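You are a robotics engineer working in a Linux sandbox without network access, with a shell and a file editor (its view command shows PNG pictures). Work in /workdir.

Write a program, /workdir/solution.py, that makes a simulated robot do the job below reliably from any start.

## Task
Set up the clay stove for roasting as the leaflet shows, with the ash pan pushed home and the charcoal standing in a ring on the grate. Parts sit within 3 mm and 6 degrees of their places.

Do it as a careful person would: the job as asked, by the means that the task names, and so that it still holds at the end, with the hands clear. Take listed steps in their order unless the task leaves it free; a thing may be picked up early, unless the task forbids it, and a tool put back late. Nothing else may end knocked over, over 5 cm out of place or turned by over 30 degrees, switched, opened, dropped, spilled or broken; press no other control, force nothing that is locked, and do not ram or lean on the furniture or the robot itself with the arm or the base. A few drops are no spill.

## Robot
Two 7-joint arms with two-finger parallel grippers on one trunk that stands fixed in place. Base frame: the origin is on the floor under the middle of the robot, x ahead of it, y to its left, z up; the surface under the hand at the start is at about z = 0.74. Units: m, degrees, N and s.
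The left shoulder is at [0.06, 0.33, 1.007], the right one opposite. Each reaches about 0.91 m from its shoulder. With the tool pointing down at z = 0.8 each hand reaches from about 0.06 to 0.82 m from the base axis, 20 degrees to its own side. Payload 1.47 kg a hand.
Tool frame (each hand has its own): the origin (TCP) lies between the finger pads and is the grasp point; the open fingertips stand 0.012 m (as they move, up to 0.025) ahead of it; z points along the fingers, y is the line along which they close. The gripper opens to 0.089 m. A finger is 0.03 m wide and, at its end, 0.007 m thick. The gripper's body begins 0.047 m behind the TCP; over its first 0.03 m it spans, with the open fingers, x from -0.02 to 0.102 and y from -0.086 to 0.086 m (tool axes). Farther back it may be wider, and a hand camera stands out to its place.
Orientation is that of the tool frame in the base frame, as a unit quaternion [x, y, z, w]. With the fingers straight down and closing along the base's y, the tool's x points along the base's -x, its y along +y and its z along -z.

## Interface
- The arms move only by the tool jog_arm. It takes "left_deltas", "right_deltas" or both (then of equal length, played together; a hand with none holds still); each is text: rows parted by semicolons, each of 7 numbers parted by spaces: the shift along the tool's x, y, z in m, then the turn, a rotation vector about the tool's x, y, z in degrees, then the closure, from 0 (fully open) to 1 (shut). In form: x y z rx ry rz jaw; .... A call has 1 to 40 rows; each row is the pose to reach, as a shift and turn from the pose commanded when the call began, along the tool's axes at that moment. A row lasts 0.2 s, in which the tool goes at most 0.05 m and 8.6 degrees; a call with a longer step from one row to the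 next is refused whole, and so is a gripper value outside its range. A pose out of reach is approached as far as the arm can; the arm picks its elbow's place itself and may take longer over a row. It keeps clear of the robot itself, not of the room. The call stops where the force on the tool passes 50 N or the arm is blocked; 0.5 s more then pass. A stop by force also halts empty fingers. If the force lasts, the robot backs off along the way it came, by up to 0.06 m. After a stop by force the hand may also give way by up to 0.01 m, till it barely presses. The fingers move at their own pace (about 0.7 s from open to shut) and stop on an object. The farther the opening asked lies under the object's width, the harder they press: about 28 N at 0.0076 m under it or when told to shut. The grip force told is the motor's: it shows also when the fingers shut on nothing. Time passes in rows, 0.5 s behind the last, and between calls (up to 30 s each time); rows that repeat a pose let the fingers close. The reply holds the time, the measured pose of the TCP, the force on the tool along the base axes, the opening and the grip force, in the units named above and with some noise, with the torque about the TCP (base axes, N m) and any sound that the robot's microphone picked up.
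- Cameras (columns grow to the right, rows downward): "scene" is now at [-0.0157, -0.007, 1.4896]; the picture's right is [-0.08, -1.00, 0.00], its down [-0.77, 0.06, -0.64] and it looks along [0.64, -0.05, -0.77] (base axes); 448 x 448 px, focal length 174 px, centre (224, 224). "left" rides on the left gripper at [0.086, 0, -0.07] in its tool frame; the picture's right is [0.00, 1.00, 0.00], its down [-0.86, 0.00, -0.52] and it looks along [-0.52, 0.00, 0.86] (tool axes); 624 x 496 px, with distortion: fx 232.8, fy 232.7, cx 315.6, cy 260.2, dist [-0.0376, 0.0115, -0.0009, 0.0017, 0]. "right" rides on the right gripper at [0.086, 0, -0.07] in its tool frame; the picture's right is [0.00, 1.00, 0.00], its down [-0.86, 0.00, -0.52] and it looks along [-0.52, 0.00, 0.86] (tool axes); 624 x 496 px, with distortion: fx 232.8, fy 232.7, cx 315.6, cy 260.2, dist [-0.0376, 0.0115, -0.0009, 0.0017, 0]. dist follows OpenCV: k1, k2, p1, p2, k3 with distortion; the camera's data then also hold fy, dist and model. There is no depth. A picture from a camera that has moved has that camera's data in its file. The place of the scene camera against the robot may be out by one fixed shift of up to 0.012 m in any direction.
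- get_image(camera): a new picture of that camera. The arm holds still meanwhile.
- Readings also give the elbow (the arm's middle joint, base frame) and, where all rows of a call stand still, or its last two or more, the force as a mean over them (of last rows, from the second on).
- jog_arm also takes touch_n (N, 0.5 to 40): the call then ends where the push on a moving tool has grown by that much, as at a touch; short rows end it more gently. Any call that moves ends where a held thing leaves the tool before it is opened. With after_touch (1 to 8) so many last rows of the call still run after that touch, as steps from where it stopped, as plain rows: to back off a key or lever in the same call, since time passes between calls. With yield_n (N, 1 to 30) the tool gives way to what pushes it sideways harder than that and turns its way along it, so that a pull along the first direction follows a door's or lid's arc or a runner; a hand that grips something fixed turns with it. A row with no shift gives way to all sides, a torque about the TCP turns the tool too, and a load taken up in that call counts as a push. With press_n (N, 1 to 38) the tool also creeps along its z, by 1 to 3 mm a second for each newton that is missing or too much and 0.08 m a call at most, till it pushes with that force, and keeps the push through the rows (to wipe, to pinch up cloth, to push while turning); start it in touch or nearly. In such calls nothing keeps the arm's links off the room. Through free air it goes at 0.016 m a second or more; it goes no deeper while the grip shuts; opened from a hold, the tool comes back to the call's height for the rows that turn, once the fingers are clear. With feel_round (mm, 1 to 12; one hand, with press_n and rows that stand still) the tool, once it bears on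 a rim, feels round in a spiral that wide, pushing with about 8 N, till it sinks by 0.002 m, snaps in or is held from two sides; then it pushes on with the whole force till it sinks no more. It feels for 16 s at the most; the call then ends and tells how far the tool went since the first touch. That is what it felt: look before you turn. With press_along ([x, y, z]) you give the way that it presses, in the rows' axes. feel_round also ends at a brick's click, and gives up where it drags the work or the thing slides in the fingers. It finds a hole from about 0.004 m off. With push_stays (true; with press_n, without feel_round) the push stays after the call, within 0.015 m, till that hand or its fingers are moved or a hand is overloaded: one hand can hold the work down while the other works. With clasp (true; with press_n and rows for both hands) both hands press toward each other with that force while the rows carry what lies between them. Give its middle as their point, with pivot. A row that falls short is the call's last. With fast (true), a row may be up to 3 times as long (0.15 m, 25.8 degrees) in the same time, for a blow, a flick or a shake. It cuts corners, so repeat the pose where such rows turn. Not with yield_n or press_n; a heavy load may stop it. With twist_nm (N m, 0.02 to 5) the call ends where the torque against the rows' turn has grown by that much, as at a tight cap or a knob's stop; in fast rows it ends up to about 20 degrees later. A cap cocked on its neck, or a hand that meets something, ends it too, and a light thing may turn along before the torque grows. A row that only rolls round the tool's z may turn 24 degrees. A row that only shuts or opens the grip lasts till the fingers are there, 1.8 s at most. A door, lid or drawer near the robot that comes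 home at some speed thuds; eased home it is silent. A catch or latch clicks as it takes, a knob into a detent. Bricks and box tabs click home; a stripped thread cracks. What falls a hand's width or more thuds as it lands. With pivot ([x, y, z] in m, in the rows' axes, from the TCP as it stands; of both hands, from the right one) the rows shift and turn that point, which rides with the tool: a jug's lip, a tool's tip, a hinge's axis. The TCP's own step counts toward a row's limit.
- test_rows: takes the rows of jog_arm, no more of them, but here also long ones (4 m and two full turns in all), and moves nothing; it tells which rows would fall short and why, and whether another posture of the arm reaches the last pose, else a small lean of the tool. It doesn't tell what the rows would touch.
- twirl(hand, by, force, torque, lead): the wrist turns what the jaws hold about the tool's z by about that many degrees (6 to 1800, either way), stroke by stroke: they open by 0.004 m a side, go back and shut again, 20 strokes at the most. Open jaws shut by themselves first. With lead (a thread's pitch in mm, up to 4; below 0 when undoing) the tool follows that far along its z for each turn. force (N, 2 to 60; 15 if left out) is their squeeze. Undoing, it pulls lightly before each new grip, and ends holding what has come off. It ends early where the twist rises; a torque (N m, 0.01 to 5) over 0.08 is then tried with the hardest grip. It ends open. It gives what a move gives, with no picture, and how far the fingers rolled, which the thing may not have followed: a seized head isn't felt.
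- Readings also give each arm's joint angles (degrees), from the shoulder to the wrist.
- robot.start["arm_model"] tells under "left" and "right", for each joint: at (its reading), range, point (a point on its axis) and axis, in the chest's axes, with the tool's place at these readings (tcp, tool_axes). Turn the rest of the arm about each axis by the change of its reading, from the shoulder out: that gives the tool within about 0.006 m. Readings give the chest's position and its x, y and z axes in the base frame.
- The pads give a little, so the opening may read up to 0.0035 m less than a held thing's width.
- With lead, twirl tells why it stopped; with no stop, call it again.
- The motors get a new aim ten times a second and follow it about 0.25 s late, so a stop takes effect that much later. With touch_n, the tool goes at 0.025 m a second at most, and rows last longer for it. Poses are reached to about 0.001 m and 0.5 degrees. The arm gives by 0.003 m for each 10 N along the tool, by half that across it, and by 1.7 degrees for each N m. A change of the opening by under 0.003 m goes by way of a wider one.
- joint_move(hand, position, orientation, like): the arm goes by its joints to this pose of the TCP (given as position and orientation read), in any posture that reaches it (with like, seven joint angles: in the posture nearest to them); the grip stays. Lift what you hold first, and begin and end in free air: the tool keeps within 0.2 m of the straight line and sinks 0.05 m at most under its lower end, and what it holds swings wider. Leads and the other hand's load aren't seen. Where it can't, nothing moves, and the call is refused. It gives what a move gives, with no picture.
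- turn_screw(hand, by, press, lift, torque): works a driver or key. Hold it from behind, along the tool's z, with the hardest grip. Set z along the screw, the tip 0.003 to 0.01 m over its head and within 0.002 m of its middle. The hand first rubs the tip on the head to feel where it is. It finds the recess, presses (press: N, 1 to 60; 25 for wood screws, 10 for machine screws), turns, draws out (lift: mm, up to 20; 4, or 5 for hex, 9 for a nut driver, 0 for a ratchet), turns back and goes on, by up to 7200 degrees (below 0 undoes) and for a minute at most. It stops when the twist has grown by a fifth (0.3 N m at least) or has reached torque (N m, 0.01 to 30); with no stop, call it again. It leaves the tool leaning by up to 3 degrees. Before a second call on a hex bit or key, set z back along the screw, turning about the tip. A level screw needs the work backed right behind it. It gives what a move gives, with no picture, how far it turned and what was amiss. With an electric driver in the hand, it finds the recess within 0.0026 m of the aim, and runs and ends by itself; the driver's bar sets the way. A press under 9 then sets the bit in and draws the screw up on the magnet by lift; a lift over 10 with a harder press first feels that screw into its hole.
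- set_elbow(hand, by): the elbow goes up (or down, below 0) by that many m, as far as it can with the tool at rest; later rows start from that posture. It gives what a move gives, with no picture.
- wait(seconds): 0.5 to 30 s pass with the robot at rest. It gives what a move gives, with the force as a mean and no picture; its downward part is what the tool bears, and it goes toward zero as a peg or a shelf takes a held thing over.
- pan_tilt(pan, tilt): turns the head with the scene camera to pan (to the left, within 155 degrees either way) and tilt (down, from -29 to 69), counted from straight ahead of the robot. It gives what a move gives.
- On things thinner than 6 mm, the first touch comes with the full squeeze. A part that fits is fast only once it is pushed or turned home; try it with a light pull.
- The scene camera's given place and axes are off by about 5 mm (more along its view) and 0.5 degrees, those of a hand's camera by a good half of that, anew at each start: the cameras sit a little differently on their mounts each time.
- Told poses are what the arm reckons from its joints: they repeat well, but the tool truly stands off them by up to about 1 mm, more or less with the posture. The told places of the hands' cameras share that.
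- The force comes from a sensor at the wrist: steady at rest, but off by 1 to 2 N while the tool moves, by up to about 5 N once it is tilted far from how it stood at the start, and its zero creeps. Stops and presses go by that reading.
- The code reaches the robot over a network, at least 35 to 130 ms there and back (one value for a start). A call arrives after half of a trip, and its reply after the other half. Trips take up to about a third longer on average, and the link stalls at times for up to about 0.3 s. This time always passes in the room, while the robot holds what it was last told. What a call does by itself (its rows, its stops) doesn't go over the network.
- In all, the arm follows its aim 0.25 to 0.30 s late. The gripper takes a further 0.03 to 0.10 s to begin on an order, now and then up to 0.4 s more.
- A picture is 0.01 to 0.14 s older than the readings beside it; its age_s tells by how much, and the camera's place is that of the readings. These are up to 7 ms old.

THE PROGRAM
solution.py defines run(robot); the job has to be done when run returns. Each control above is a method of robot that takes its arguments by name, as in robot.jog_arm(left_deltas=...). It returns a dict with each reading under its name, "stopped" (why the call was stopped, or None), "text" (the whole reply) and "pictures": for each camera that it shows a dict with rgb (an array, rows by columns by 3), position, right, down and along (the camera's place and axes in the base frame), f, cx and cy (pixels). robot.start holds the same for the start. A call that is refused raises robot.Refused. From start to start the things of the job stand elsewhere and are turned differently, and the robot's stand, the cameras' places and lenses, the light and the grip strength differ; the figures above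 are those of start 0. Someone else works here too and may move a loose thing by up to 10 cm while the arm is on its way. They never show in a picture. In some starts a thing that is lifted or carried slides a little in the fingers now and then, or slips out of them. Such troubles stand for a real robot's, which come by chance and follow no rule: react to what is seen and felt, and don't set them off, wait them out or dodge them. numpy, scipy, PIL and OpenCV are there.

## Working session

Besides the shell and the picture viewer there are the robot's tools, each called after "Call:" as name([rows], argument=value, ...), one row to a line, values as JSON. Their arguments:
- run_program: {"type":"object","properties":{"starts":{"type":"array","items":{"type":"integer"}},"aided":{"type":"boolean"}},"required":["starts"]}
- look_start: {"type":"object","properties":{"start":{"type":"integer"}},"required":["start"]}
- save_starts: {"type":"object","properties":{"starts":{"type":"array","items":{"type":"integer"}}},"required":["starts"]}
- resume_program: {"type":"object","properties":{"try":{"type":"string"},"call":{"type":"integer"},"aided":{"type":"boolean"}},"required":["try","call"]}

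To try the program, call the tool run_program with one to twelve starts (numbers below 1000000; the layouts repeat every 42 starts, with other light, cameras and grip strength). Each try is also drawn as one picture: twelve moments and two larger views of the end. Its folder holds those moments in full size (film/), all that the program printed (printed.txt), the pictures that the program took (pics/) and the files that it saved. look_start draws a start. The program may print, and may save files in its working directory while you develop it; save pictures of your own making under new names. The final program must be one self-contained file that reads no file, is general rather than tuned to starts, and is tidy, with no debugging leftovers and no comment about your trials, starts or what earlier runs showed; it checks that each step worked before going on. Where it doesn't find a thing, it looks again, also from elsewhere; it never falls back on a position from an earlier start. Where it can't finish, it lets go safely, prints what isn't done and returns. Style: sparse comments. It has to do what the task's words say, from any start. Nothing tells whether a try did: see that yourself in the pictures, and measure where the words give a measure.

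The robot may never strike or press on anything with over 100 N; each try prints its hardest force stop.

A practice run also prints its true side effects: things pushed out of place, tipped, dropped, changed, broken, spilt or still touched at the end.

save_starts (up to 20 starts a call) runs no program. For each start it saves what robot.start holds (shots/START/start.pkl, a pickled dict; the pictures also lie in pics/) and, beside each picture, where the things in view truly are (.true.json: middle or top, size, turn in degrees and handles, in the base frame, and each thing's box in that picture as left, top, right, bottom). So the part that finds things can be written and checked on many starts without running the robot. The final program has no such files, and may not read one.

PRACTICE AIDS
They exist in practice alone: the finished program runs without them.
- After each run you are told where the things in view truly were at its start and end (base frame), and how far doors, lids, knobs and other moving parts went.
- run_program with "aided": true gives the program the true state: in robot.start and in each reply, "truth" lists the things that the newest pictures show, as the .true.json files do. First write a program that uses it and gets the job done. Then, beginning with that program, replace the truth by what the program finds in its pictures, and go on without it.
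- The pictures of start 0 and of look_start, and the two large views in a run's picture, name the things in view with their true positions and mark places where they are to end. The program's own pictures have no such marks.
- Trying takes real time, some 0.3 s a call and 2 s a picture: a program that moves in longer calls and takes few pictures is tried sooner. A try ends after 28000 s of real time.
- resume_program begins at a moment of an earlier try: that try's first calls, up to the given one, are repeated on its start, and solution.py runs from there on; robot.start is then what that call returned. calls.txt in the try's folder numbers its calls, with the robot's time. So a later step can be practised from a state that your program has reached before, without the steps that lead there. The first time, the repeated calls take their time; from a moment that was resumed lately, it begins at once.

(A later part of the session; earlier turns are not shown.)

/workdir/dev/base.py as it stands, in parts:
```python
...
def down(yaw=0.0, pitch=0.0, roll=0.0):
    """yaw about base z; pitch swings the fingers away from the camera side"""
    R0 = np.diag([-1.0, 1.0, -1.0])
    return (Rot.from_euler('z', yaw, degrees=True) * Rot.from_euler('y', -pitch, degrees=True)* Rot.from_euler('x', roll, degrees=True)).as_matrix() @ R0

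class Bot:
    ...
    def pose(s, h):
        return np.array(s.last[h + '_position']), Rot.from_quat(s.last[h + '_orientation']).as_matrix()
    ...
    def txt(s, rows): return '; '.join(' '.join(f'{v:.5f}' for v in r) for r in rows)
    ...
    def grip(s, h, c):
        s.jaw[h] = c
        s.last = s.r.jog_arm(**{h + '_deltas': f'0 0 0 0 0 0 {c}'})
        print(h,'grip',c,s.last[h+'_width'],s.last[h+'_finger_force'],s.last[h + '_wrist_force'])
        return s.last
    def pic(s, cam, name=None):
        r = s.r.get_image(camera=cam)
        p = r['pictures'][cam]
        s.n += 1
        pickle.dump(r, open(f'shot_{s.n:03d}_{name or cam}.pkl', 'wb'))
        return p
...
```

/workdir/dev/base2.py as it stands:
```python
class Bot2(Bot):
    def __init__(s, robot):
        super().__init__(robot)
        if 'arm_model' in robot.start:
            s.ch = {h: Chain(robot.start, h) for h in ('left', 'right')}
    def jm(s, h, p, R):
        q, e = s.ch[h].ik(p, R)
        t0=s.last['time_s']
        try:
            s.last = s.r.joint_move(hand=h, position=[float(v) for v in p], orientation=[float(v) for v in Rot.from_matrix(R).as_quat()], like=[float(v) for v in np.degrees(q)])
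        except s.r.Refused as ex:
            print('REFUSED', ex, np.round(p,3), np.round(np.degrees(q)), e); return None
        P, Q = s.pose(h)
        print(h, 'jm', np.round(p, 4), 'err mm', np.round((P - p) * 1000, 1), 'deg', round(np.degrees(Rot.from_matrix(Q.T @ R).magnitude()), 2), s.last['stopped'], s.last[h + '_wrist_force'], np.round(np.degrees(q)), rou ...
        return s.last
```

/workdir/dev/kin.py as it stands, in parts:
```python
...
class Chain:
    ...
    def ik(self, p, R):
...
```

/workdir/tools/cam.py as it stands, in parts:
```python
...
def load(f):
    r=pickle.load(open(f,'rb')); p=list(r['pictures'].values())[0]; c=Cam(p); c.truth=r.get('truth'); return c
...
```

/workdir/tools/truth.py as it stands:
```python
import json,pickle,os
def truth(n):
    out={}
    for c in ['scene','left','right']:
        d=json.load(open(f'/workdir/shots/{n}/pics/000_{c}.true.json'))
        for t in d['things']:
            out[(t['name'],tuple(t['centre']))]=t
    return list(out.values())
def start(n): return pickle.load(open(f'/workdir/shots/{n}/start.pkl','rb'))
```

View /workdir/v/a.png

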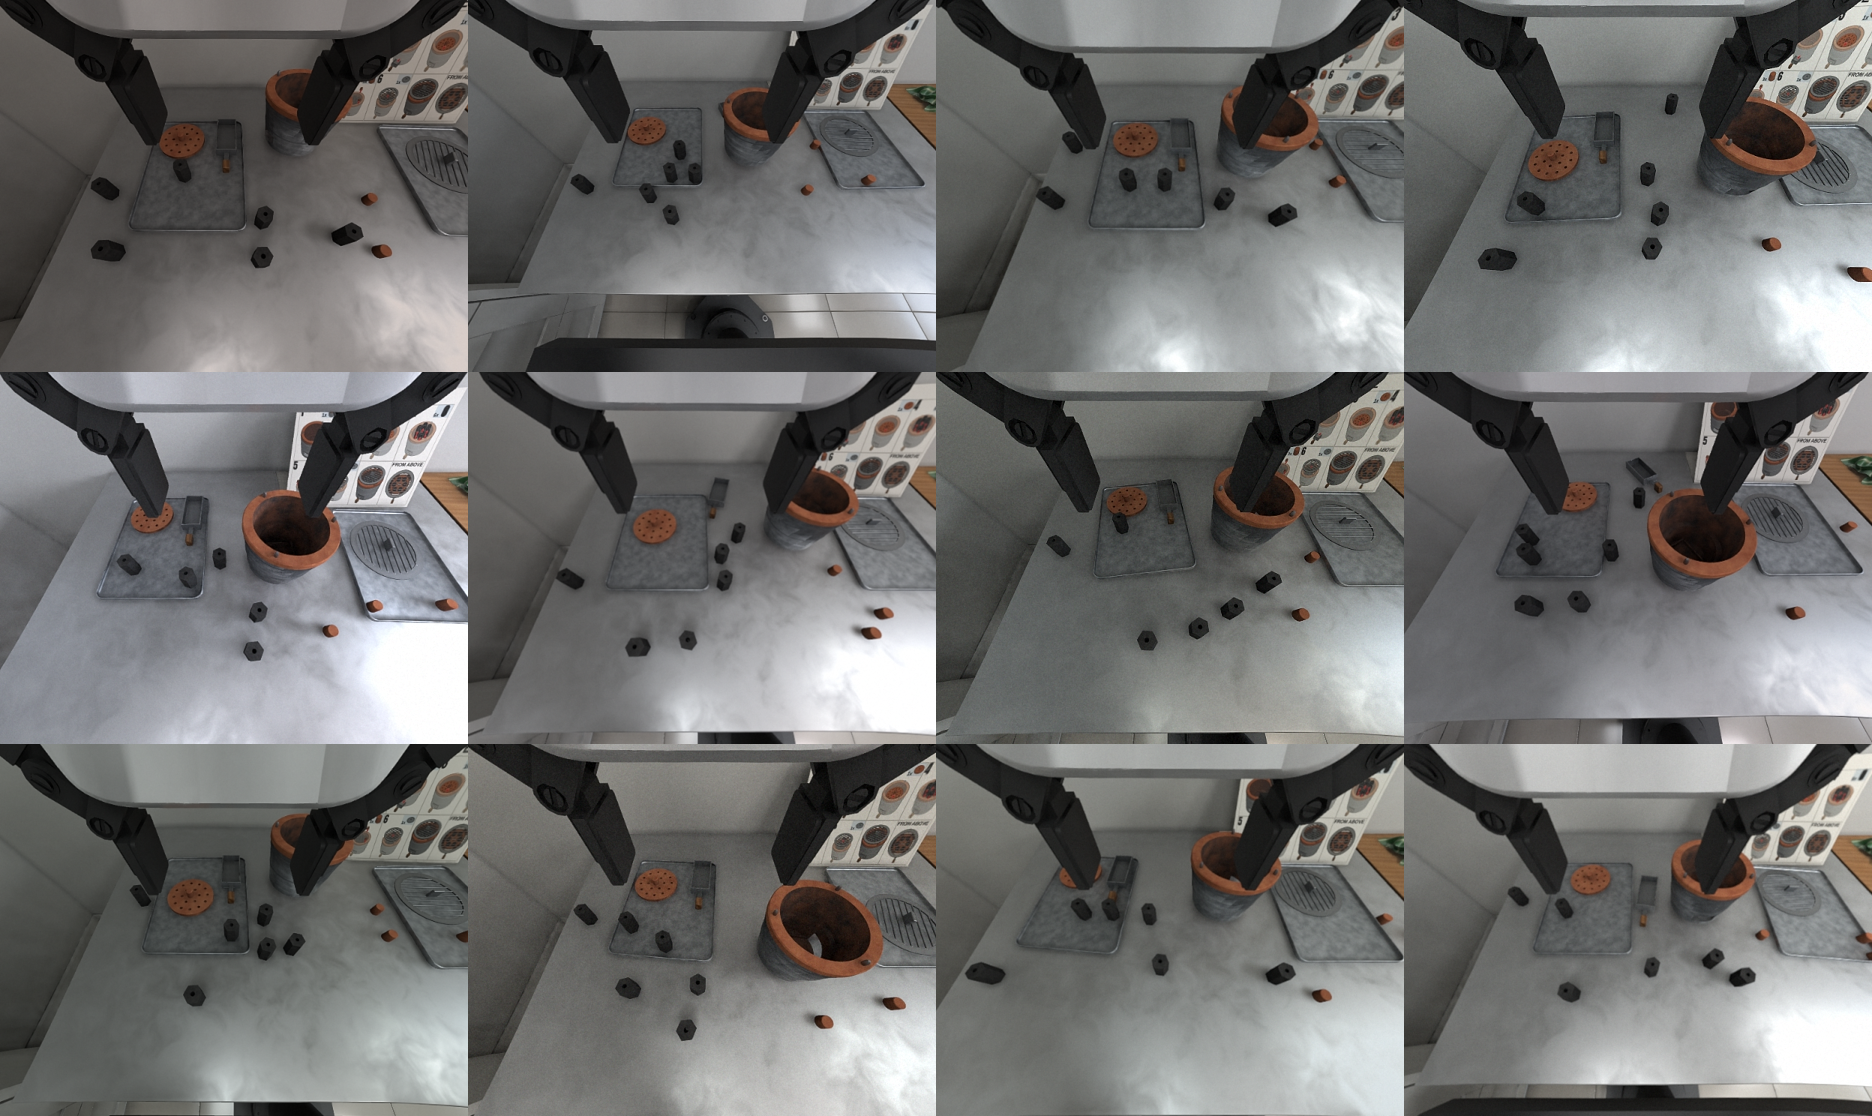

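View /workdir/v/b.png

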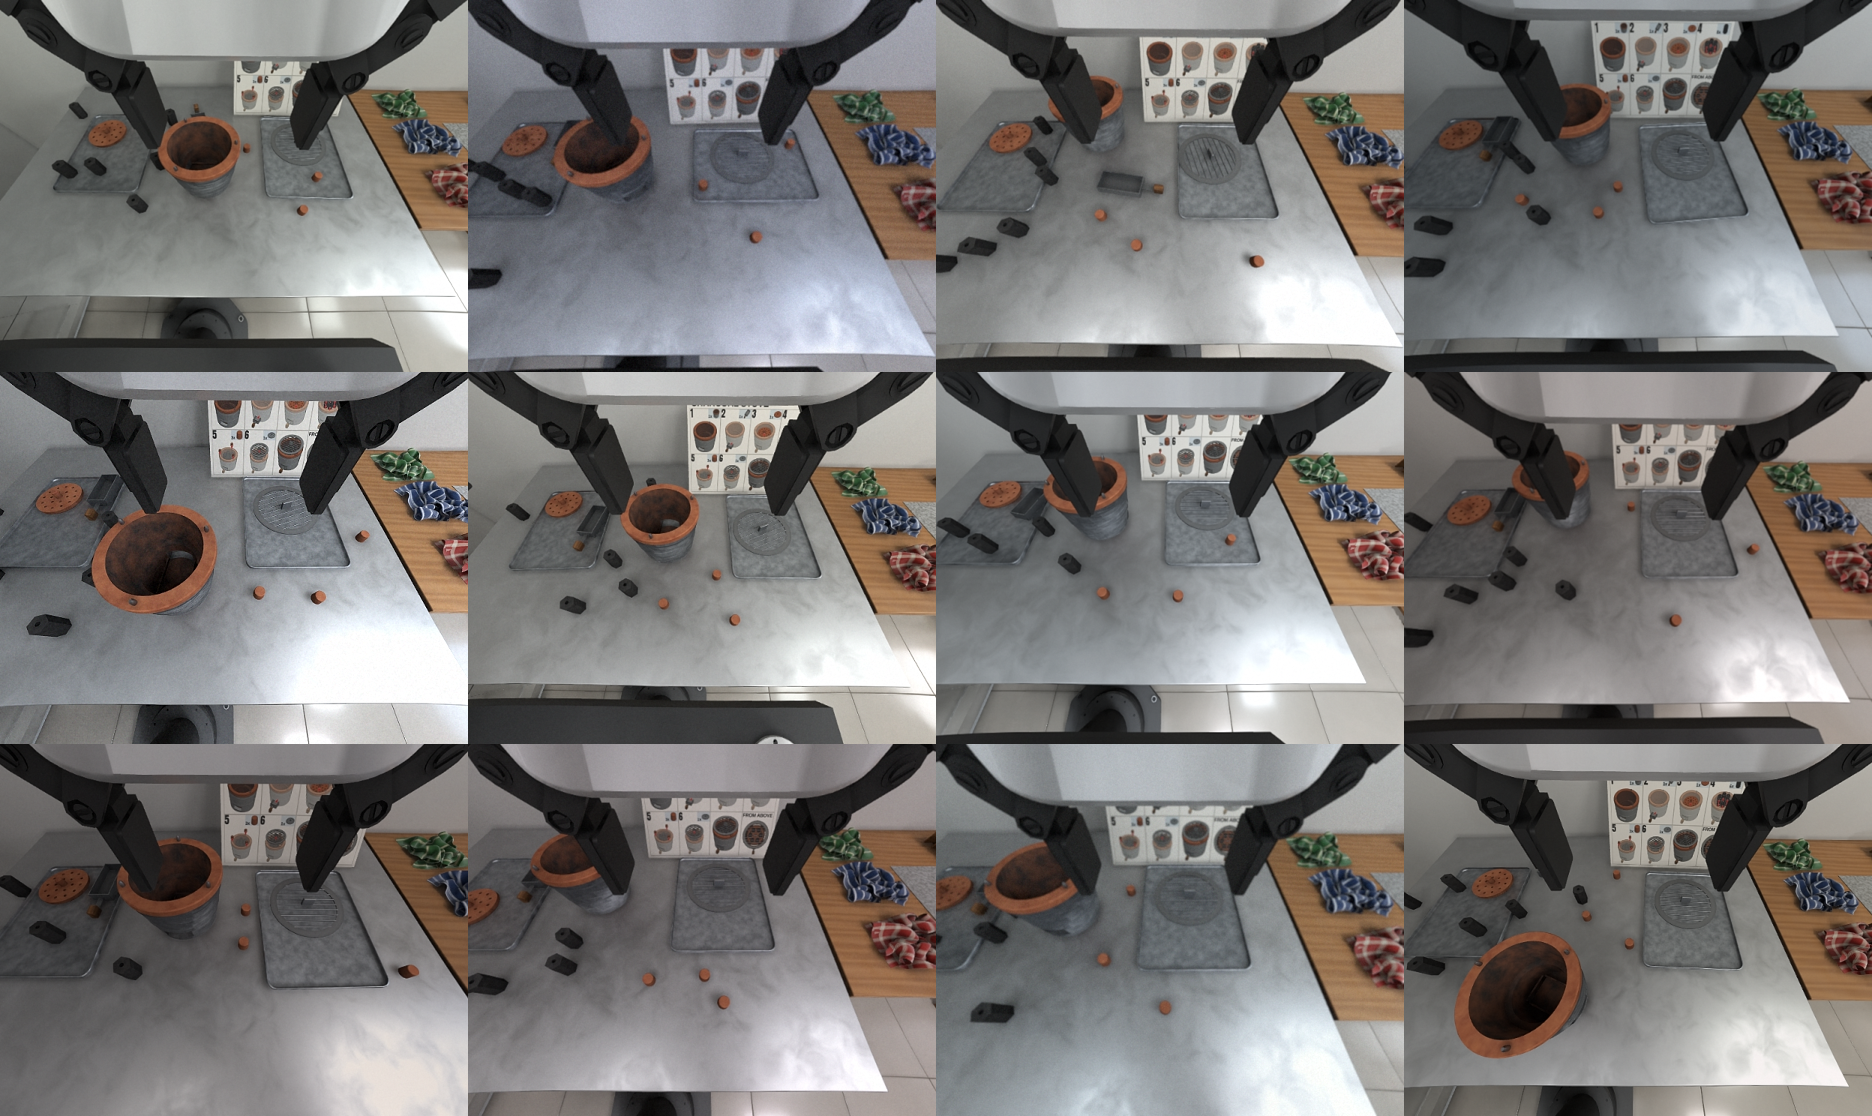

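```bash
cd /workdir; grep -h "commanded pose" runs/007_start0/printed.txt | head -3 | cut -c1-700; python - <<'E'
import sys; sys.path.insert(0,'tools')
from truth import *
import numpy as np
L=np.array([0.06,0.33]);R=np.array([0.06,-0.33])
for n in range(42):
    T=truth(n); S=[t for t in T if t['name']=='clay stove'][0]; s=np.array(S['centre'][:2])
    r=lambda p:(np.linalg.norm(np.array(p[:2])-L),np.linalg.norm(np.array(p[:2])-R))
    far=[(t['name'][-5:],round(min(r(t['centre'])),2)) for t in T if t['name'] in('charcoal briquette','pot rest','clay grate','round grill') and min(r(t['centre']))>0.70]
    P=[t for t in T if t['name']=='ash pan']
    ps=''
    if P:
        P=P[0]; a=np.radians(P['yaw']); h=np.array(P['centre'][:2])-0.076*np.array([-np.sin(a),np.cos(a)]); ps='pan %.2f %.2f yaw %4d hr %.2f'%(*P['centre'][:2],P['yaw'],min(r(h)))
    print(n,'S %.2f %.2f door %4d rL %.2f rR %.2f'%(*s,(S['yaw']-90+180)%360-180,*r(s)),ps,far)
E
```

```text
right go [ 0.33  -0.2    0.795] err mm [-0.1 -0.5  4.7] deg 0.3 stopped in row 2 (right hand): the force on the tool changed by as much as was asked; the commanded pose now lies on the row's line, as far along as the tool got [-0.9, 0.7, 0.8] [23.2, -17.4, 4.2, 170.5, -40.3, 18.4, -97.1] 15.6
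left go [ 0.46  -0.083  0.788] err mm [-77.1   1.4  -0.9] deg 0.66 stopped in row 4 (left hand): the force on the tool changed by as much as was asked; the commanded pose now lies on the row's line, as far along as the tool got [-1.3, -0.2, -1.4] [31.8, 26.7, 21.0, 115.4, -13.8, 40.5, -118.3] 41.9
left go [ 0.515 -0.083  0.787] err mm [-56.7   0.7   0.9] deg 0.23 stopped in row 5 (left hand): the force on the tool changed by as much as was asked; the commanded pose now lies on the row's line, as far along as the tool got [-0.2, 0.4, 0.9] [49.8, 27.4, -0.6, 117.0, -52.8, 26.1, -84.1] 48.6
0 S 0.62 -0.08 door -180 rL 0.70 rR 0.62 pan 0.67 0.13 yaw  -93 hr 0.57 [('uette', np.float64(0.78))]
1 S 0.74 -0.05 door  105 rL 0.78 rR 0.73 pan 0.69 0.14 yaw  -90 hr 0.59 []
2 S 0.66 -0.01 door -107 rL 0.68 rR 0.68 pan 0.85 -0.01 yaw   16 hr 0.85 []
3 S 0.65 -0.04 door    1 rL 0.70 rR 0.66 pan 0.68 0.14 yaw  -90 hr 0.57 []
4 S 0.61 -0.13 door -180 rL 0.72 rR 0.59 pan 0.72 0.20 yaw  -87 hr 0.60 [('uette', np.float64(0.85))]
5 S 0.61 0.31 door   92 rL 0.55 rR 0.84 pan 0.73 0.55 yaw  -90 hr 0.63 [('grate', np.float64(0.77))]
6 S 0.65 -0.06 door  -85 rL 0.71 rR 0.65 pan 0.78 0.16 yaw -104 hr 0.66 []
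7 S 0.63 0.02 door  -89 rL 0.65 rR 0.67 pan 0.73 0.23 yaw  -83 hr 0.61 [(' rest', np.float64(0.71))]
8 S 0.55 0.04 door -148 rL 0.56 rR 0.61 pan 0.88 0.13 yaw  -59 hr 0.79 [('grate', np.float64(0.71)), ('uette', np.float64(0.71)), (' rest', np.float64(0.72))]
9 S 0.71 0.04 door   10 rL 0.71 rR 0.75 pan 0.69 0.24 yaw  -90 hr 0.56 []
10 S 0.50 0.05 door  -97 rL 0.52 rR 0.58 pan 0.71 0.27 yaw  -94 hr 0.57 []
11 S 0.65 0.07 door  -67 rL 0.64 rR 0.71 pan 0.71 0.36 yaw  -95 hr 0.58 [('grate', np.float64(0.7))]
12 S 0.63 -0.10 door -180 rL 0.71 rR 0.61 pan 0.62 0.05 yaw  -98 hr 0.56 []
13 S 0.57 -0.05 door   90 rL 0.64 rR 0.58 pan 0.80 -0.01 yaw  104 hr 0.87 [('uette', np.float64(0.8)), ('uette', np.float64(0.78))]
14 S 0.57 -0.02 door -144 rL 0.62 rR 0.60 pan 0.69 0.19 yaw  -90 hr 0.57 []
15 S 0.74 0.17 door   -8 rL 0.69 rR 0.84 pan 0.53 0.04 yaw   -9 hr 0.55 []
16 S 0.67 0.05 door   96 rL 0.67 rR 0.72 pan 0.69 0.34 yaw  -90 hr 0.56 []
17 S 0.47 -0.09 door   -6 rL 0.59 rR 0.48 pan 0.74 0.19 yaw  -90 hr 0.62 [('uette', np.float64(0.82))]
18 S 0.57 -0.08 door   -6 rL 0.66 rR 0.57 pan 0.62 0.18 yaw  -98 hr 0.50 [('uette', np.float64(0.82)), ('uette', np.float64(0.73))]
19 S 0.67 -0.05 door  -78 rL 0.72 rR 0.67 pan 0.75 0.19 yaw   76 hr 0.78 [('grate', np.float64(0.71))]
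20 S 0.70 0.10 door  -13 rL 0.68 rR 0.77 pan 0.69 0.29 yaw  -90 hr 0.56 []
21 S 0.62 0.01 door  179 rL 0.65 rR 0.66 pan 0.69 0.24 yaw  -90 hr 0.56 [('uette', np.float64(0.79))]
22 S 0.69 0.12 door   75 rL 0.67 rR 0.78 pan 0.74 0.34 yaw  -90 hr 0.61 []
23 S 0.62 0.10 door  177 rL 0.60 rR 0.71 pan 0.69 0.34 yaw  -90 hr 0.56 []
24 S 0.41 -0.04 door -112 rL 0.51 rR 0.45 pan 0.88 0.07 yaw   77 hr 0.94 [('grate', np.float64(0.71)), (' rest', np.float64(0.76))]
25 S 0.56 0.04 door  175 rL 0.58 rR 0.62 pan 0.42 0.37 yaw -178 hr 0.37 [(' rest', np.float64(0.73))]
26 S 0.45 -0.09 door -176 rL 0.57 rR 0.45 pan 0.84 0.04 yaw   95 hr 0.91 [('uette', np.float64(0.76))]
27 S 0.61 0.04 door  178 rL 0.63 rR 0.67 pan 0.70 0.22 yaw  -90 hr 0.57 [('uette', np.float64(0.81))]
28 S 0.63 0.08 door  178 rL 0.63 rR 0.70 pan 0.72 0.32 yaw  -92 hr 0.59 []
29 S 0.62 0.09 door   81 rL 0.61 rR 0.71 pan 0.69 0.28 yaw  -91 hr 0.56 [('uette', np.float64(0.8))]
30 S 0.63 0.00 door -180 rL 0.66 rR 0.66 pan 0.62 0.25 yaw   91 hr 0.65 []
31 S 0.65 -0.07 door  -88 rL 0.72 rR 0.65 pan 0.70 0.12 yaw  -88 hr 0.60 []
32 S 0.63 -0.06 door -180 rL 0.69 rR 0.64 pan 0.69 0.24 yaw  -90 hr 0.56 [('uette', np.float64(0.84))]
33 S 0.56 0.11 door  -92 rL 0.55 rR 0.66 pan 0.69 0.29 yaw  -90 hr 0.56 [('uette', np.float64(0.74)), ('uette', np.float64(0.72)), ('uette', np.float64(0.73))]
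34 S 0.73 -0.06 door  100 rL 0.77 rR 0.73 pan 0.73 0.19 yaw  -79 hr 0.61 []
35 S 0.49 0.06 door  -88 rL 0.51 rR 0.58 pan 0.77 0.05 yaw -106 hr 0.69 [('uette', np.float64(0.72))]
36 S 0.65 -0.14 door -103 rL 0.75 rR 0.62 pan 0.69 0.14 yaw  -90 hr 0.59 []
37 S 0.70 -0.03 door -176 rL 0.74 rR 0.71 pan 0.76 0.17 yaw  -95 hr 0.64 [('grate', np.float64(0.73))]
38 S 0.76 -0.04 door   -7 rL 0.79 rR 0.75 pan 0.70 0.14 yaw  -86 hr 0.60 []
39 S 0.67 0.06 door   94 rL 0.66 rR 0.72 pan 0.69 0.24 yaw  -90 hr 0.56 []
40 S 0.65 0.02 door  175 rL 0.67 rR 0.69 pan 0.74 0.19 yaw  -90 hr 0.62 [('uette', np.float64(0.8))]
41 S 0.61 0.05 door  176 rL 0.62 rR 0.67 pan 0.82 0.11 yaw  162 hr 0.80 []
```

View /workdir/runs/007_start0/film.png

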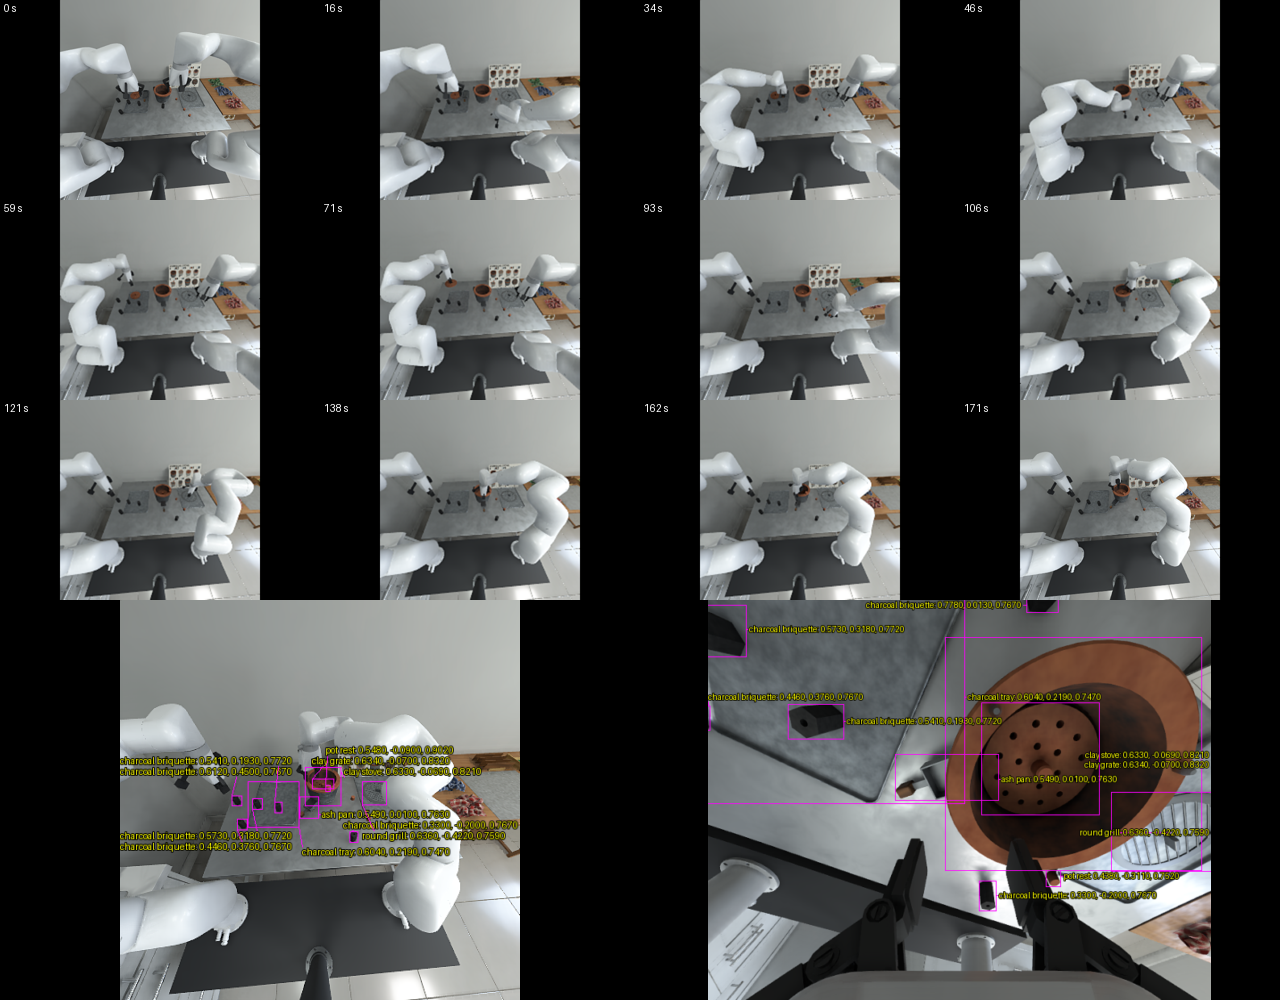

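```bash
cd /workdir; cat > dev/base3.py <<'E'
class Bot3(Bot2):
    def __init__(s, robot):
        super().__init__(robot)
        s.aim = {h: Bot.pose(s, h) for h in ('left', 'right')}
    def meas(s, h): return Bot.pose(s, h)
    def err(s, h, p, R):
        q, Q = s.meas(h)
        return np.round((q - p) * 1000, 1), np.round(Rot.from_matrix(Q @ R.T).as_rotvec(degrees=True), 2)
    def jm(s, h, p, R):
        p=np.array(p,float)
        q, e = s.ch[h].ik(p, R)
        s.last = s.r.joint_move(hand=h, position=[float(v) for v in p], orientation=[float(v) for v in Rot.from_matrix(R).as_quat()], like=[float(v) for v in np.degrees(q)])
        s.aim[h] = (p, R)
        print(h, 'jm', np.round(p, 4), *s.err(h, p, R), s.last['stopped'], s.last[h+'_joint angles'])
    def go(s, h, p, R=None, step=0.045, turn=8.0, **kw):
        p=np.array(p,float)
        p0, R0 = s.aim[h]
        if R is None: R = R0
        rv = Rot.from_matrix(R0.T @ R).as_rotvec(degrees=True)
        n = min(40,max(1, math.ceil(np.linalg.norm(p - p0) / step), math.ceil(np.linalg.norm(rv) / turn)))
        rows = [[*(R0.T @ (p - p0) * i / n), *(rv * i / n), s.jaw[h]] for i in range(1, n + 1)]
        s.last = s.r.jog_arm(**{h + '_deltas': s.txt(rows)}, **kw)
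        st = s.last['stopped']
        if st and "row's line" in st:
            d = p - p0; t = (s.meas(h)[0] - p0) @ d / (d @ d)
            s.aim[h] = (p0 + t * d, R0 @ Rot.from_rotvec(rv * t, degrees=True).as_matrix())
        elif st: s.aim[h] = s.meas(h)
        else: s.aim[h] = (p, R)
        print(h, 'go', np.round(p, 4), *s.err(h, p, R), (st or '')[:70], s.last[h + '_wrist_force'], s.last['time_s'])
        return s.last
    def fix(s, h, p, R, n=1):
        for _ in range(n):
            q, Q = s.meas(h); a, A = s.aim[h]
            s.go(h, a + p - q, R @ Q.T @ A)
            print('    fix', *s.err(h, p, R))
    def by(s, h, d, **kw): return s.go(h, s.aim[h][0] + d, **kw)
E
cat > dev/e5.py <<'E'
def U(a): return np.array([math.cos(math.radians(a)), math.sin(math.radians(a)), 0])
Z=np.array([0,0,1.0])
def run(robot):
    b = Bot3(robot)
    def tr(name,cam='scene',near=None,save=None):
        if save: b.pic(cam,save); r=pickle.load(open(f'shot_{b.n:03d}_{save}.pkl','rb'))
        else: r=robot.get_image(camera=cam)
        c=[t for t in r['truth'] if t['name']==name]
        if near is not None: c.sort(key=lambda t:np.linalg.norm(np.array(t['centre'])-near))
        print('   TRUTH',name,[(t['centre'],t['yaw'],t['tilt'],t['foot_top_z']) for t in c[:1]])
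        return c[0]
    def mean(h):
        r=robot.wait(seconds=0.6); b.last=r; print('   F',r[h+'_mean force'],r[h+'_moment'],r[h+'_width'])
    h='right'
    P=np.array([0.489,-0.078,0]); R=down(-18,18)
    b.jm(h,P+0.92*Z,R); b.go(h,P+0.92*Z,R); b.fix(h,P+0.92*Z,R,3)
    b.grip(h,0.4); b.by(h,-0.12*Z); b.fix(h,P+0.80*Z,R,2); b.grip(h,1); b.go(h,P+0.86*Z,R)
    P=np.array([0.33,-0.25,0]); b.go(h,P+0.86*Z,R); b.go(h,P+0.795*Z,R,touch_n=2); b.grip(h,0.4); b.go(h,P+0.98*Z,R)
    # drag
    S=np.array([0.625,-0.083,0]); G=np.array([0.53,-0.06,0])
    a=170
    R=down(a+90)
    b.jm(h,S+0.088*U(a)+0.98*Z,R); b.grip(h,0.35); b.go(h,S+0.088*U(a)+0.895*Z,R,touch_n=5); mean(h); b.grip(h,1); mean(h)
    for t in np.linspace(0,1,6)[1:]:
        b.go(h,S+(G-S)*t+0.088*U(a)+0.895*Z,R,step=0.006); mean(h); tr('clay stove')
    for da in (10,20,30):
        b.go(h,G+0.088*U(a-da)+0.895*Z,down(a-da+90),turn=2.5); mean(h); tr('clay stove')
    b.grip(h,0.35); b.by(h,0.1*Z); t=tr('clay stove')
    b.jm(h,[0.3,-0.43,1.08],down(-90))
    S=np.array([*t['centre'][:2],0]); door=t['yaw']-90
    # pan
    h='left'
    P=np.array([0.67,0.133,0])-0.076*U(-3); R=down(-3)
    b.jm(h,P+0.92*Z,R); b.grip(h,0.5); b.go(h,P+0.775*Z,R,touch_n=5); b.grip(h,1); b.go(h,P+0.95*Z,R); tr('ash pan',h,save='panheld')
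    R=down(door+180); D=U(door)
    b.jm(h,S+0.275*D+0.95*Z,R); b.go(h,S+0.275*D+0.80*Z,R); b.go(h,S+0.255*D+0.790*Z,R); b.fix(h,S+0.255*D+0.790*Z,R)
    t=tr('ash pan',h,save='pandoor')
    tip=np.array(t['centre'])+0.089*U(t['yaw']+90)
    off=(tip-S)@U(door+90); print('tip off',off)
    b.by(h,-off*U(door+90)+(0.7595-t['foot_top_z'][0])*Z); t=tr('ash pan',h,save='pandoor2')
    b.by(h,-0.09*D,step=0.01,touch_n=5); tr('ash pan',h,save='panhalf'); mean(h)
    b.grip(h,0.55); t=tr('ash pan',h,save='panfree')
    H=np.array(t['centre'])*[1,1,0]-0.076*U(t['yaw']+90)
    R=down(door+180,28)
    b.go(h,H+0.785*Z,R); b.grip(h,1); tr('ash pan',h,save='pantilt'); mean(h)
    b.by(h,-0.06*D,step=0.003,touch_n=5); tr('ash pan',h,save='panhome'); mean(h)
    b.by(h,-0.01*D,step=0.002,touch_n=4); tr('ash pan',h); mean(h); tr('clay stove',h)
    b.grip(h,0.55); b.by(h,0.04*D+0.03*Z); tr('ash pan',h,save='panhome2')
    b.go(h,S+0.2*D+0.98*Z,down(door+180)); t=tr('clay stove',h,save='panhome3'); S=np.array([*t['centre'][:2],0]); sy=t['yaw']
    # grate
    P=np.array([0.694,0.26,0]); t=tr('clay grate'); R=down(-63)
    b.jm(h,P+0.95*Z,R); b.go(h,P+0.786*Z,R,touch_n=5); b.grip(h,1); b.go(h,P+0.98*Z,R)
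    dy=(sy-t['yaw']+30)%60-30; R=down(-63+dy)
    b.jm(h,S+0.98*Z,R); b.go(h,S+0.88*Z,R); b.go(h,S+0.84*Z,R,step=0.005,touch_n=4); b.grip(h,0.6); b.go(h,S+0.98*Z,R); tr('clay grate',h,save='grateseated')
    # briquettes
    for k,P in enumerate(([0.541,0.193,0.772],[0.573,0.318,0.772],[0.446,0.376,0.767],[0.612,0.45,0.767])):
        t=tr('charcoal briquette',near=np.array(P)); P=np.array(t['centre'])*[1,1,0]; top=t['foot_top_z'][1]
        y=t['yaw']+90; y+=round((-90-y)/60)*60; R=down(y)
        b.jm(h,P+0.98*Z,R); b.grip(h,0.5); b.go(h,P+(top+0.08)*Z,R); tr('charcoal briquette',h,P,save='briqlook'); b.go(h,P+(top+0.009)*Z,R); b.fix(h,P+(top+0.009)*Z,R); b.grip(h,1); b.by(h,0.2*Z)
        a=sy+60*k; Q=S+0.041*U(a); y=a+90; y+=round((-100-y)/180)*180; R=down(y)
        b.jm(h,Q+1.0*Z,R); tr('charcoal briquette',h,Q+0.95*Z,save='briqheld'); b.go(h,Q+0.90*Z,R); b.fix(h,Q+0.90*Z,R); tr('charcoal briquette',h,Q+0.86*Z,save='briqlow'); b.by(h,-0.015*Z,step=0.002,touch_n=2); mean(h)
        b.grip(h,0.6); print('want',Q,a); b.by(h,0.08*Z); tr('charcoal briquette',h,Q+0.86*Z,save='briqdone')
        b.by(h,0.03*Z)
    for y in (-60,-120,180):
        b.jm(h,S-0.04*U(y)+0.97*Z,down(y)); b.pic(h,'ring')
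    b.jm(h,[0.3,0.43,1.08],down(90))
    h='right'
    for k,P in enumerate(([0.363,-0.346,0],[0.438,-0.311,0],[0.592,-0.253,0])):
        P=np.array(P); R=down(90)
        b.jm(h,P+0.98*Z,R); b.grip(h,0.5); b.go(h,P+0.85*Z,R); b.pic(h,'restlook'); b.go(h,P+0.774*Z,R); b.grip(h,1); b.go(h,P+0.99*Z,R)
        Q=S+0.087*U(sy+90+120*k)
        b.jm(h,Q+0.99*Z,R); b.pic(h,'restheld'); b.go(h,Q+0.945*Z,R); b.fix(h,Q+0.945*Z,R); b.by(h,-0.03*Z,step=0.002,touch_n=4); mean(h)
        b.grip(h,0.5); b.by(h,0.07*Z); tr('pot rest',h,Q,save='restdone')
    P=np.array([0.635,-0.423,0]); R=down(63)
    b.jm(h,P+0.98*Z,R); b.grip(h,0.6); b.pic(h,'grillhigh'); b.go(h,P+0.86*Z,R); b.pic(h,'grilllook'); b.go(h,P+0.779*Z,R); b.grip(h,1); b.go(h,P+1.0*Z,R); tr('round grill',h,save='grillheld')
    y=sy+round((90-sy)/180)*180; R=down(y)
    b.jm(h,S+1.0*Z,R); b.go(h,S+0.96*Z,R); b.fix(h,S+0.96*Z,R); tr('round grill',h,save='grilllow'); b.by(h,-0.02*Z,step=0.002,touch_n=5); mean(h); b.grip(h,0.6); b.by(h,0.07*Z); tr('round grill',h,save='grilldone'); tr('clay stove',h)
    b.by(h,0.05*Z); b.pic(h,'grilldone2')
E
cat dev/base.py dev/kin.py dev/base2.py dev/base3.py dev/e5.py > solution.py
```

```text
(no output)
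```

Call:
run_program(starts=[0], aided=true)

```text
start 0: the program ran to its end; ended at 307 s after 250 calls; force stops 1, the hardest at 50 N; side effects: none; picture: runs/009_start0/film.png
truly, at the start (base frame, m): clay stove middle [0.625, -0.083, 0.821], turned -90.0 degrees; ash pan middle [0.67, 0.133, 0.758], turned -93.0 degrees; clay grate middle [0.694, 0.26, 0.762], turned -93.0 degrees; charcoal briquette middle [0.612, 0.45, 0.767], turned 40.0 degrees; charcoal briquette middle [0.573, 0.318, 0.772], turned 68.0 degrees; charcoal briquette middle [0.778, 0.013, 0.767], turned -94.0 degrees; charcoal briquette middle [0.446, 0.376, 0.767], turned -178.0 degrees; charcoal briquette middle [0.541, 0.193, 0.772], turned 104.0 degrees; charcoal briquette middle [0.489, -0.078, 0.767], turned -168.0 degrees; pot rest middle [0.363, -0.346, 0.752], turned 41.0 degrees; pot rest middle [0.592, -0.253, 0.752], turned -171.0 degrees; pot rest middle [0.438, -0.311, 0.752], turned -159.0 degrees; round grill middle [0.635, -0.423, 0.759], turned 63.0 degrees; charcoal tray middle [0.604, 0.219, 0.747], turned -93.0 degrees
truly, at the end (base frame, m): clay stove middle [0.532, -0.052, 0.821], turned -115.0 degrees; ash pan middle [0.481, -0.028, 0.767], turned -115.0 degrees; clay grate middle [0.531, -0.052, 0.832], turned -115.0 degrees; charcoal briquette middle [0.54, 0.436, 0.767], turned 44.0 degrees; charcoal briquette middle [0.556, -0.086, 0.854], turned 5.0 degrees; charcoal briquette middle [0.778, 0.013, 0.767], turned -94.0 degrees; charcoal briquette middle [0.573, -0.05, 0.854], turned -174.0 degrees; charcoal briquette middle [0.514, -0.089, 0.854], turned -175.0 degrees; charcoal briquette middle [0.331, -0.249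, 0.767], turned -168.0 degrees; pot rest middle [0.612, -0.089, 0.902], turned 40.0 degrees; pot rest middle [0.46, -0.103, 0.902], turned -169.0 degrees; pot rest middle [0.525, 0.036, 0.902], turned -157.0 degrees; round grill middle [0.532, -0.052, 0.928], turned 65.0 degrees; charcoal tray middle [0.604, 0.219, 0.747], turned -93.0 degrees
72.1
right grip 1 0.0239 28.0 [-0.3, -0.3, 0.0]
right go [ 0.592 -0.253  0.99 ] [0.2 0.2 0. ] [ 0.08  0.08 -0.08]  [-0.2, -0.5, -0.6] 274.9
right jm [ 0.4607 -0.1019  0.99  ] [ 0.6 -1.  -0.5] [ 0.08  0.08 -0.08] None [21.9, -2.4, 7.4, 115.9, 0.4, 66.5, 119.3]
right go [ 0.4607 -0.1019  0.945 ] [-0.  -0.6  0. ] [ 0.08  0.08 -0.08]  [-0.3, -0.1, -0.1] 278.8
right go [ 0.4608 -0.1013  0.945 ] [0.2 0.4 0.1] [ 0.08  0.24 -0.16]  [-0.2, -0.2, -0.1] 279.6
    fix [0.3 1.  0.1] [ 0.    0.16 -0.08]
right go [ 0.4608 -0.1013  0.915 ] [-0.4 -0.3 13.9] [ 0.16  0.16 -0.16] stopped in row 11 (right hand): the force on the tool changed by as mu [-0.6, -0.2, -0.1] 282.5
   F [-0.72, -0.23, 0.02] [0.0, -0.04, 0.01] 0.0239
right grip 0.5 0.0448 0.1 [-0.3, -0.1, 0.0]
right go [ 0.4608 -0.1013  0.9989] [-0.5  0.1  0. ] [ 0.16  0.16 -0.16]  [-0.6, -0.4, -0.2] 285.6
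   TRUTH pot rest [([0.46, -0.103, 0.902], -169.0, 0, [0.89, 0.914])]
right jm [ 0.635 -0.423  0.98 ] [ 0.5  1.3 -0.2] [-0.04 -0.16  0.09] None [-8.3, 21.6, -1.0, 86.6, 0.4, 71.6, 107.6]
right grip 0.6 0.0359 0.1 [-0.4, -0.1, 0.0]
right go [ 0.635 -0.423  0.86 ] [0.6 0.  1.2] [-0.04 -0.16  0.09]  [0.3, 0.3, 0.5] 291.0
right go [ 0.635 -0.423  0.779] [0.1 0.  1.2] [-0.04 -0.16  0.09]  [0.0, -0.1, 0.7] 292.1
right grip 1 0.008 27.6 [-0.7, -0.2, 0.1]
right go [ 0.635 -0.423  1.   ] [-0.6  0.  -1. ] [0.   0.   0.18]  [-0.3, 0.0, -3.7] 295.0
   TRUTH round grill [([0.635, -0.423, 0.98], 63.0, 0, [0.966, 0.994])]
right jm [ 0.532 -0.052  1.   ] [ 0.6 -1.7 -0.6] [ 0.06 -0.1   0.25] None [29.9, 13.8, 0.4, 94.3, -0.1, 71.8, 145.2]
right go [ 0.532 -0.052  0.96 ] [0.7 0.4 0.7] [ 0.06 -0.1   0.25]  [-0.4, -0.3, -3.7] 299.1
right go [ 0.5313 -0.0524  0.9593] [ 0.2 -0.4 -0.1] [ 0.22 -0.13 -0.07]  [-0.3, 0.0, -3.8] 299.9
    fix [-0.5 -0.8 -0.8] [ 0.16 -0.04 -0.32]
   TRUTH round grill [([0.531, -0.052, 0.94], 65.0, 0, [0.926, 0.954])]
right go [ 0.5313 -0.0524  0.9393] [ 0.2 -0.1  8.3] [-0.1  -0.06 -0.07] stopped in row 10 (right hand): the force on the tool changed by as mu [-0.3, -0.1, -2.0] 302.5
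   F [-0.36, -0.03, -2.42] [0.03, -0.07, 0.01] 0.008
right grip 0.6 0.0355 0.1 [-0.3, -0.2, 0.1]
right go [ 0.5313 -0.0524  1.0176] [-0.1  0.5 -1. ] [-0.1  -0.06 -0.07]  [-0.3, 0.0, -0.3] 305.9
   TRUTH round grill [([0.532, -0.052, 0.928], 65.0, 0, [0.914, 0.942])]
   TRUTH clay stove [([0.532, -0.052, 0.821], -115.0, 0, [0.74, 0.902])]
right go [ 0.5313 -0.0524  1.0676] [-0.2  0.5 -1.3] [-0.1  -0.06 -0.07]  [-0.1, -0.2, 0.0] 307.0
```

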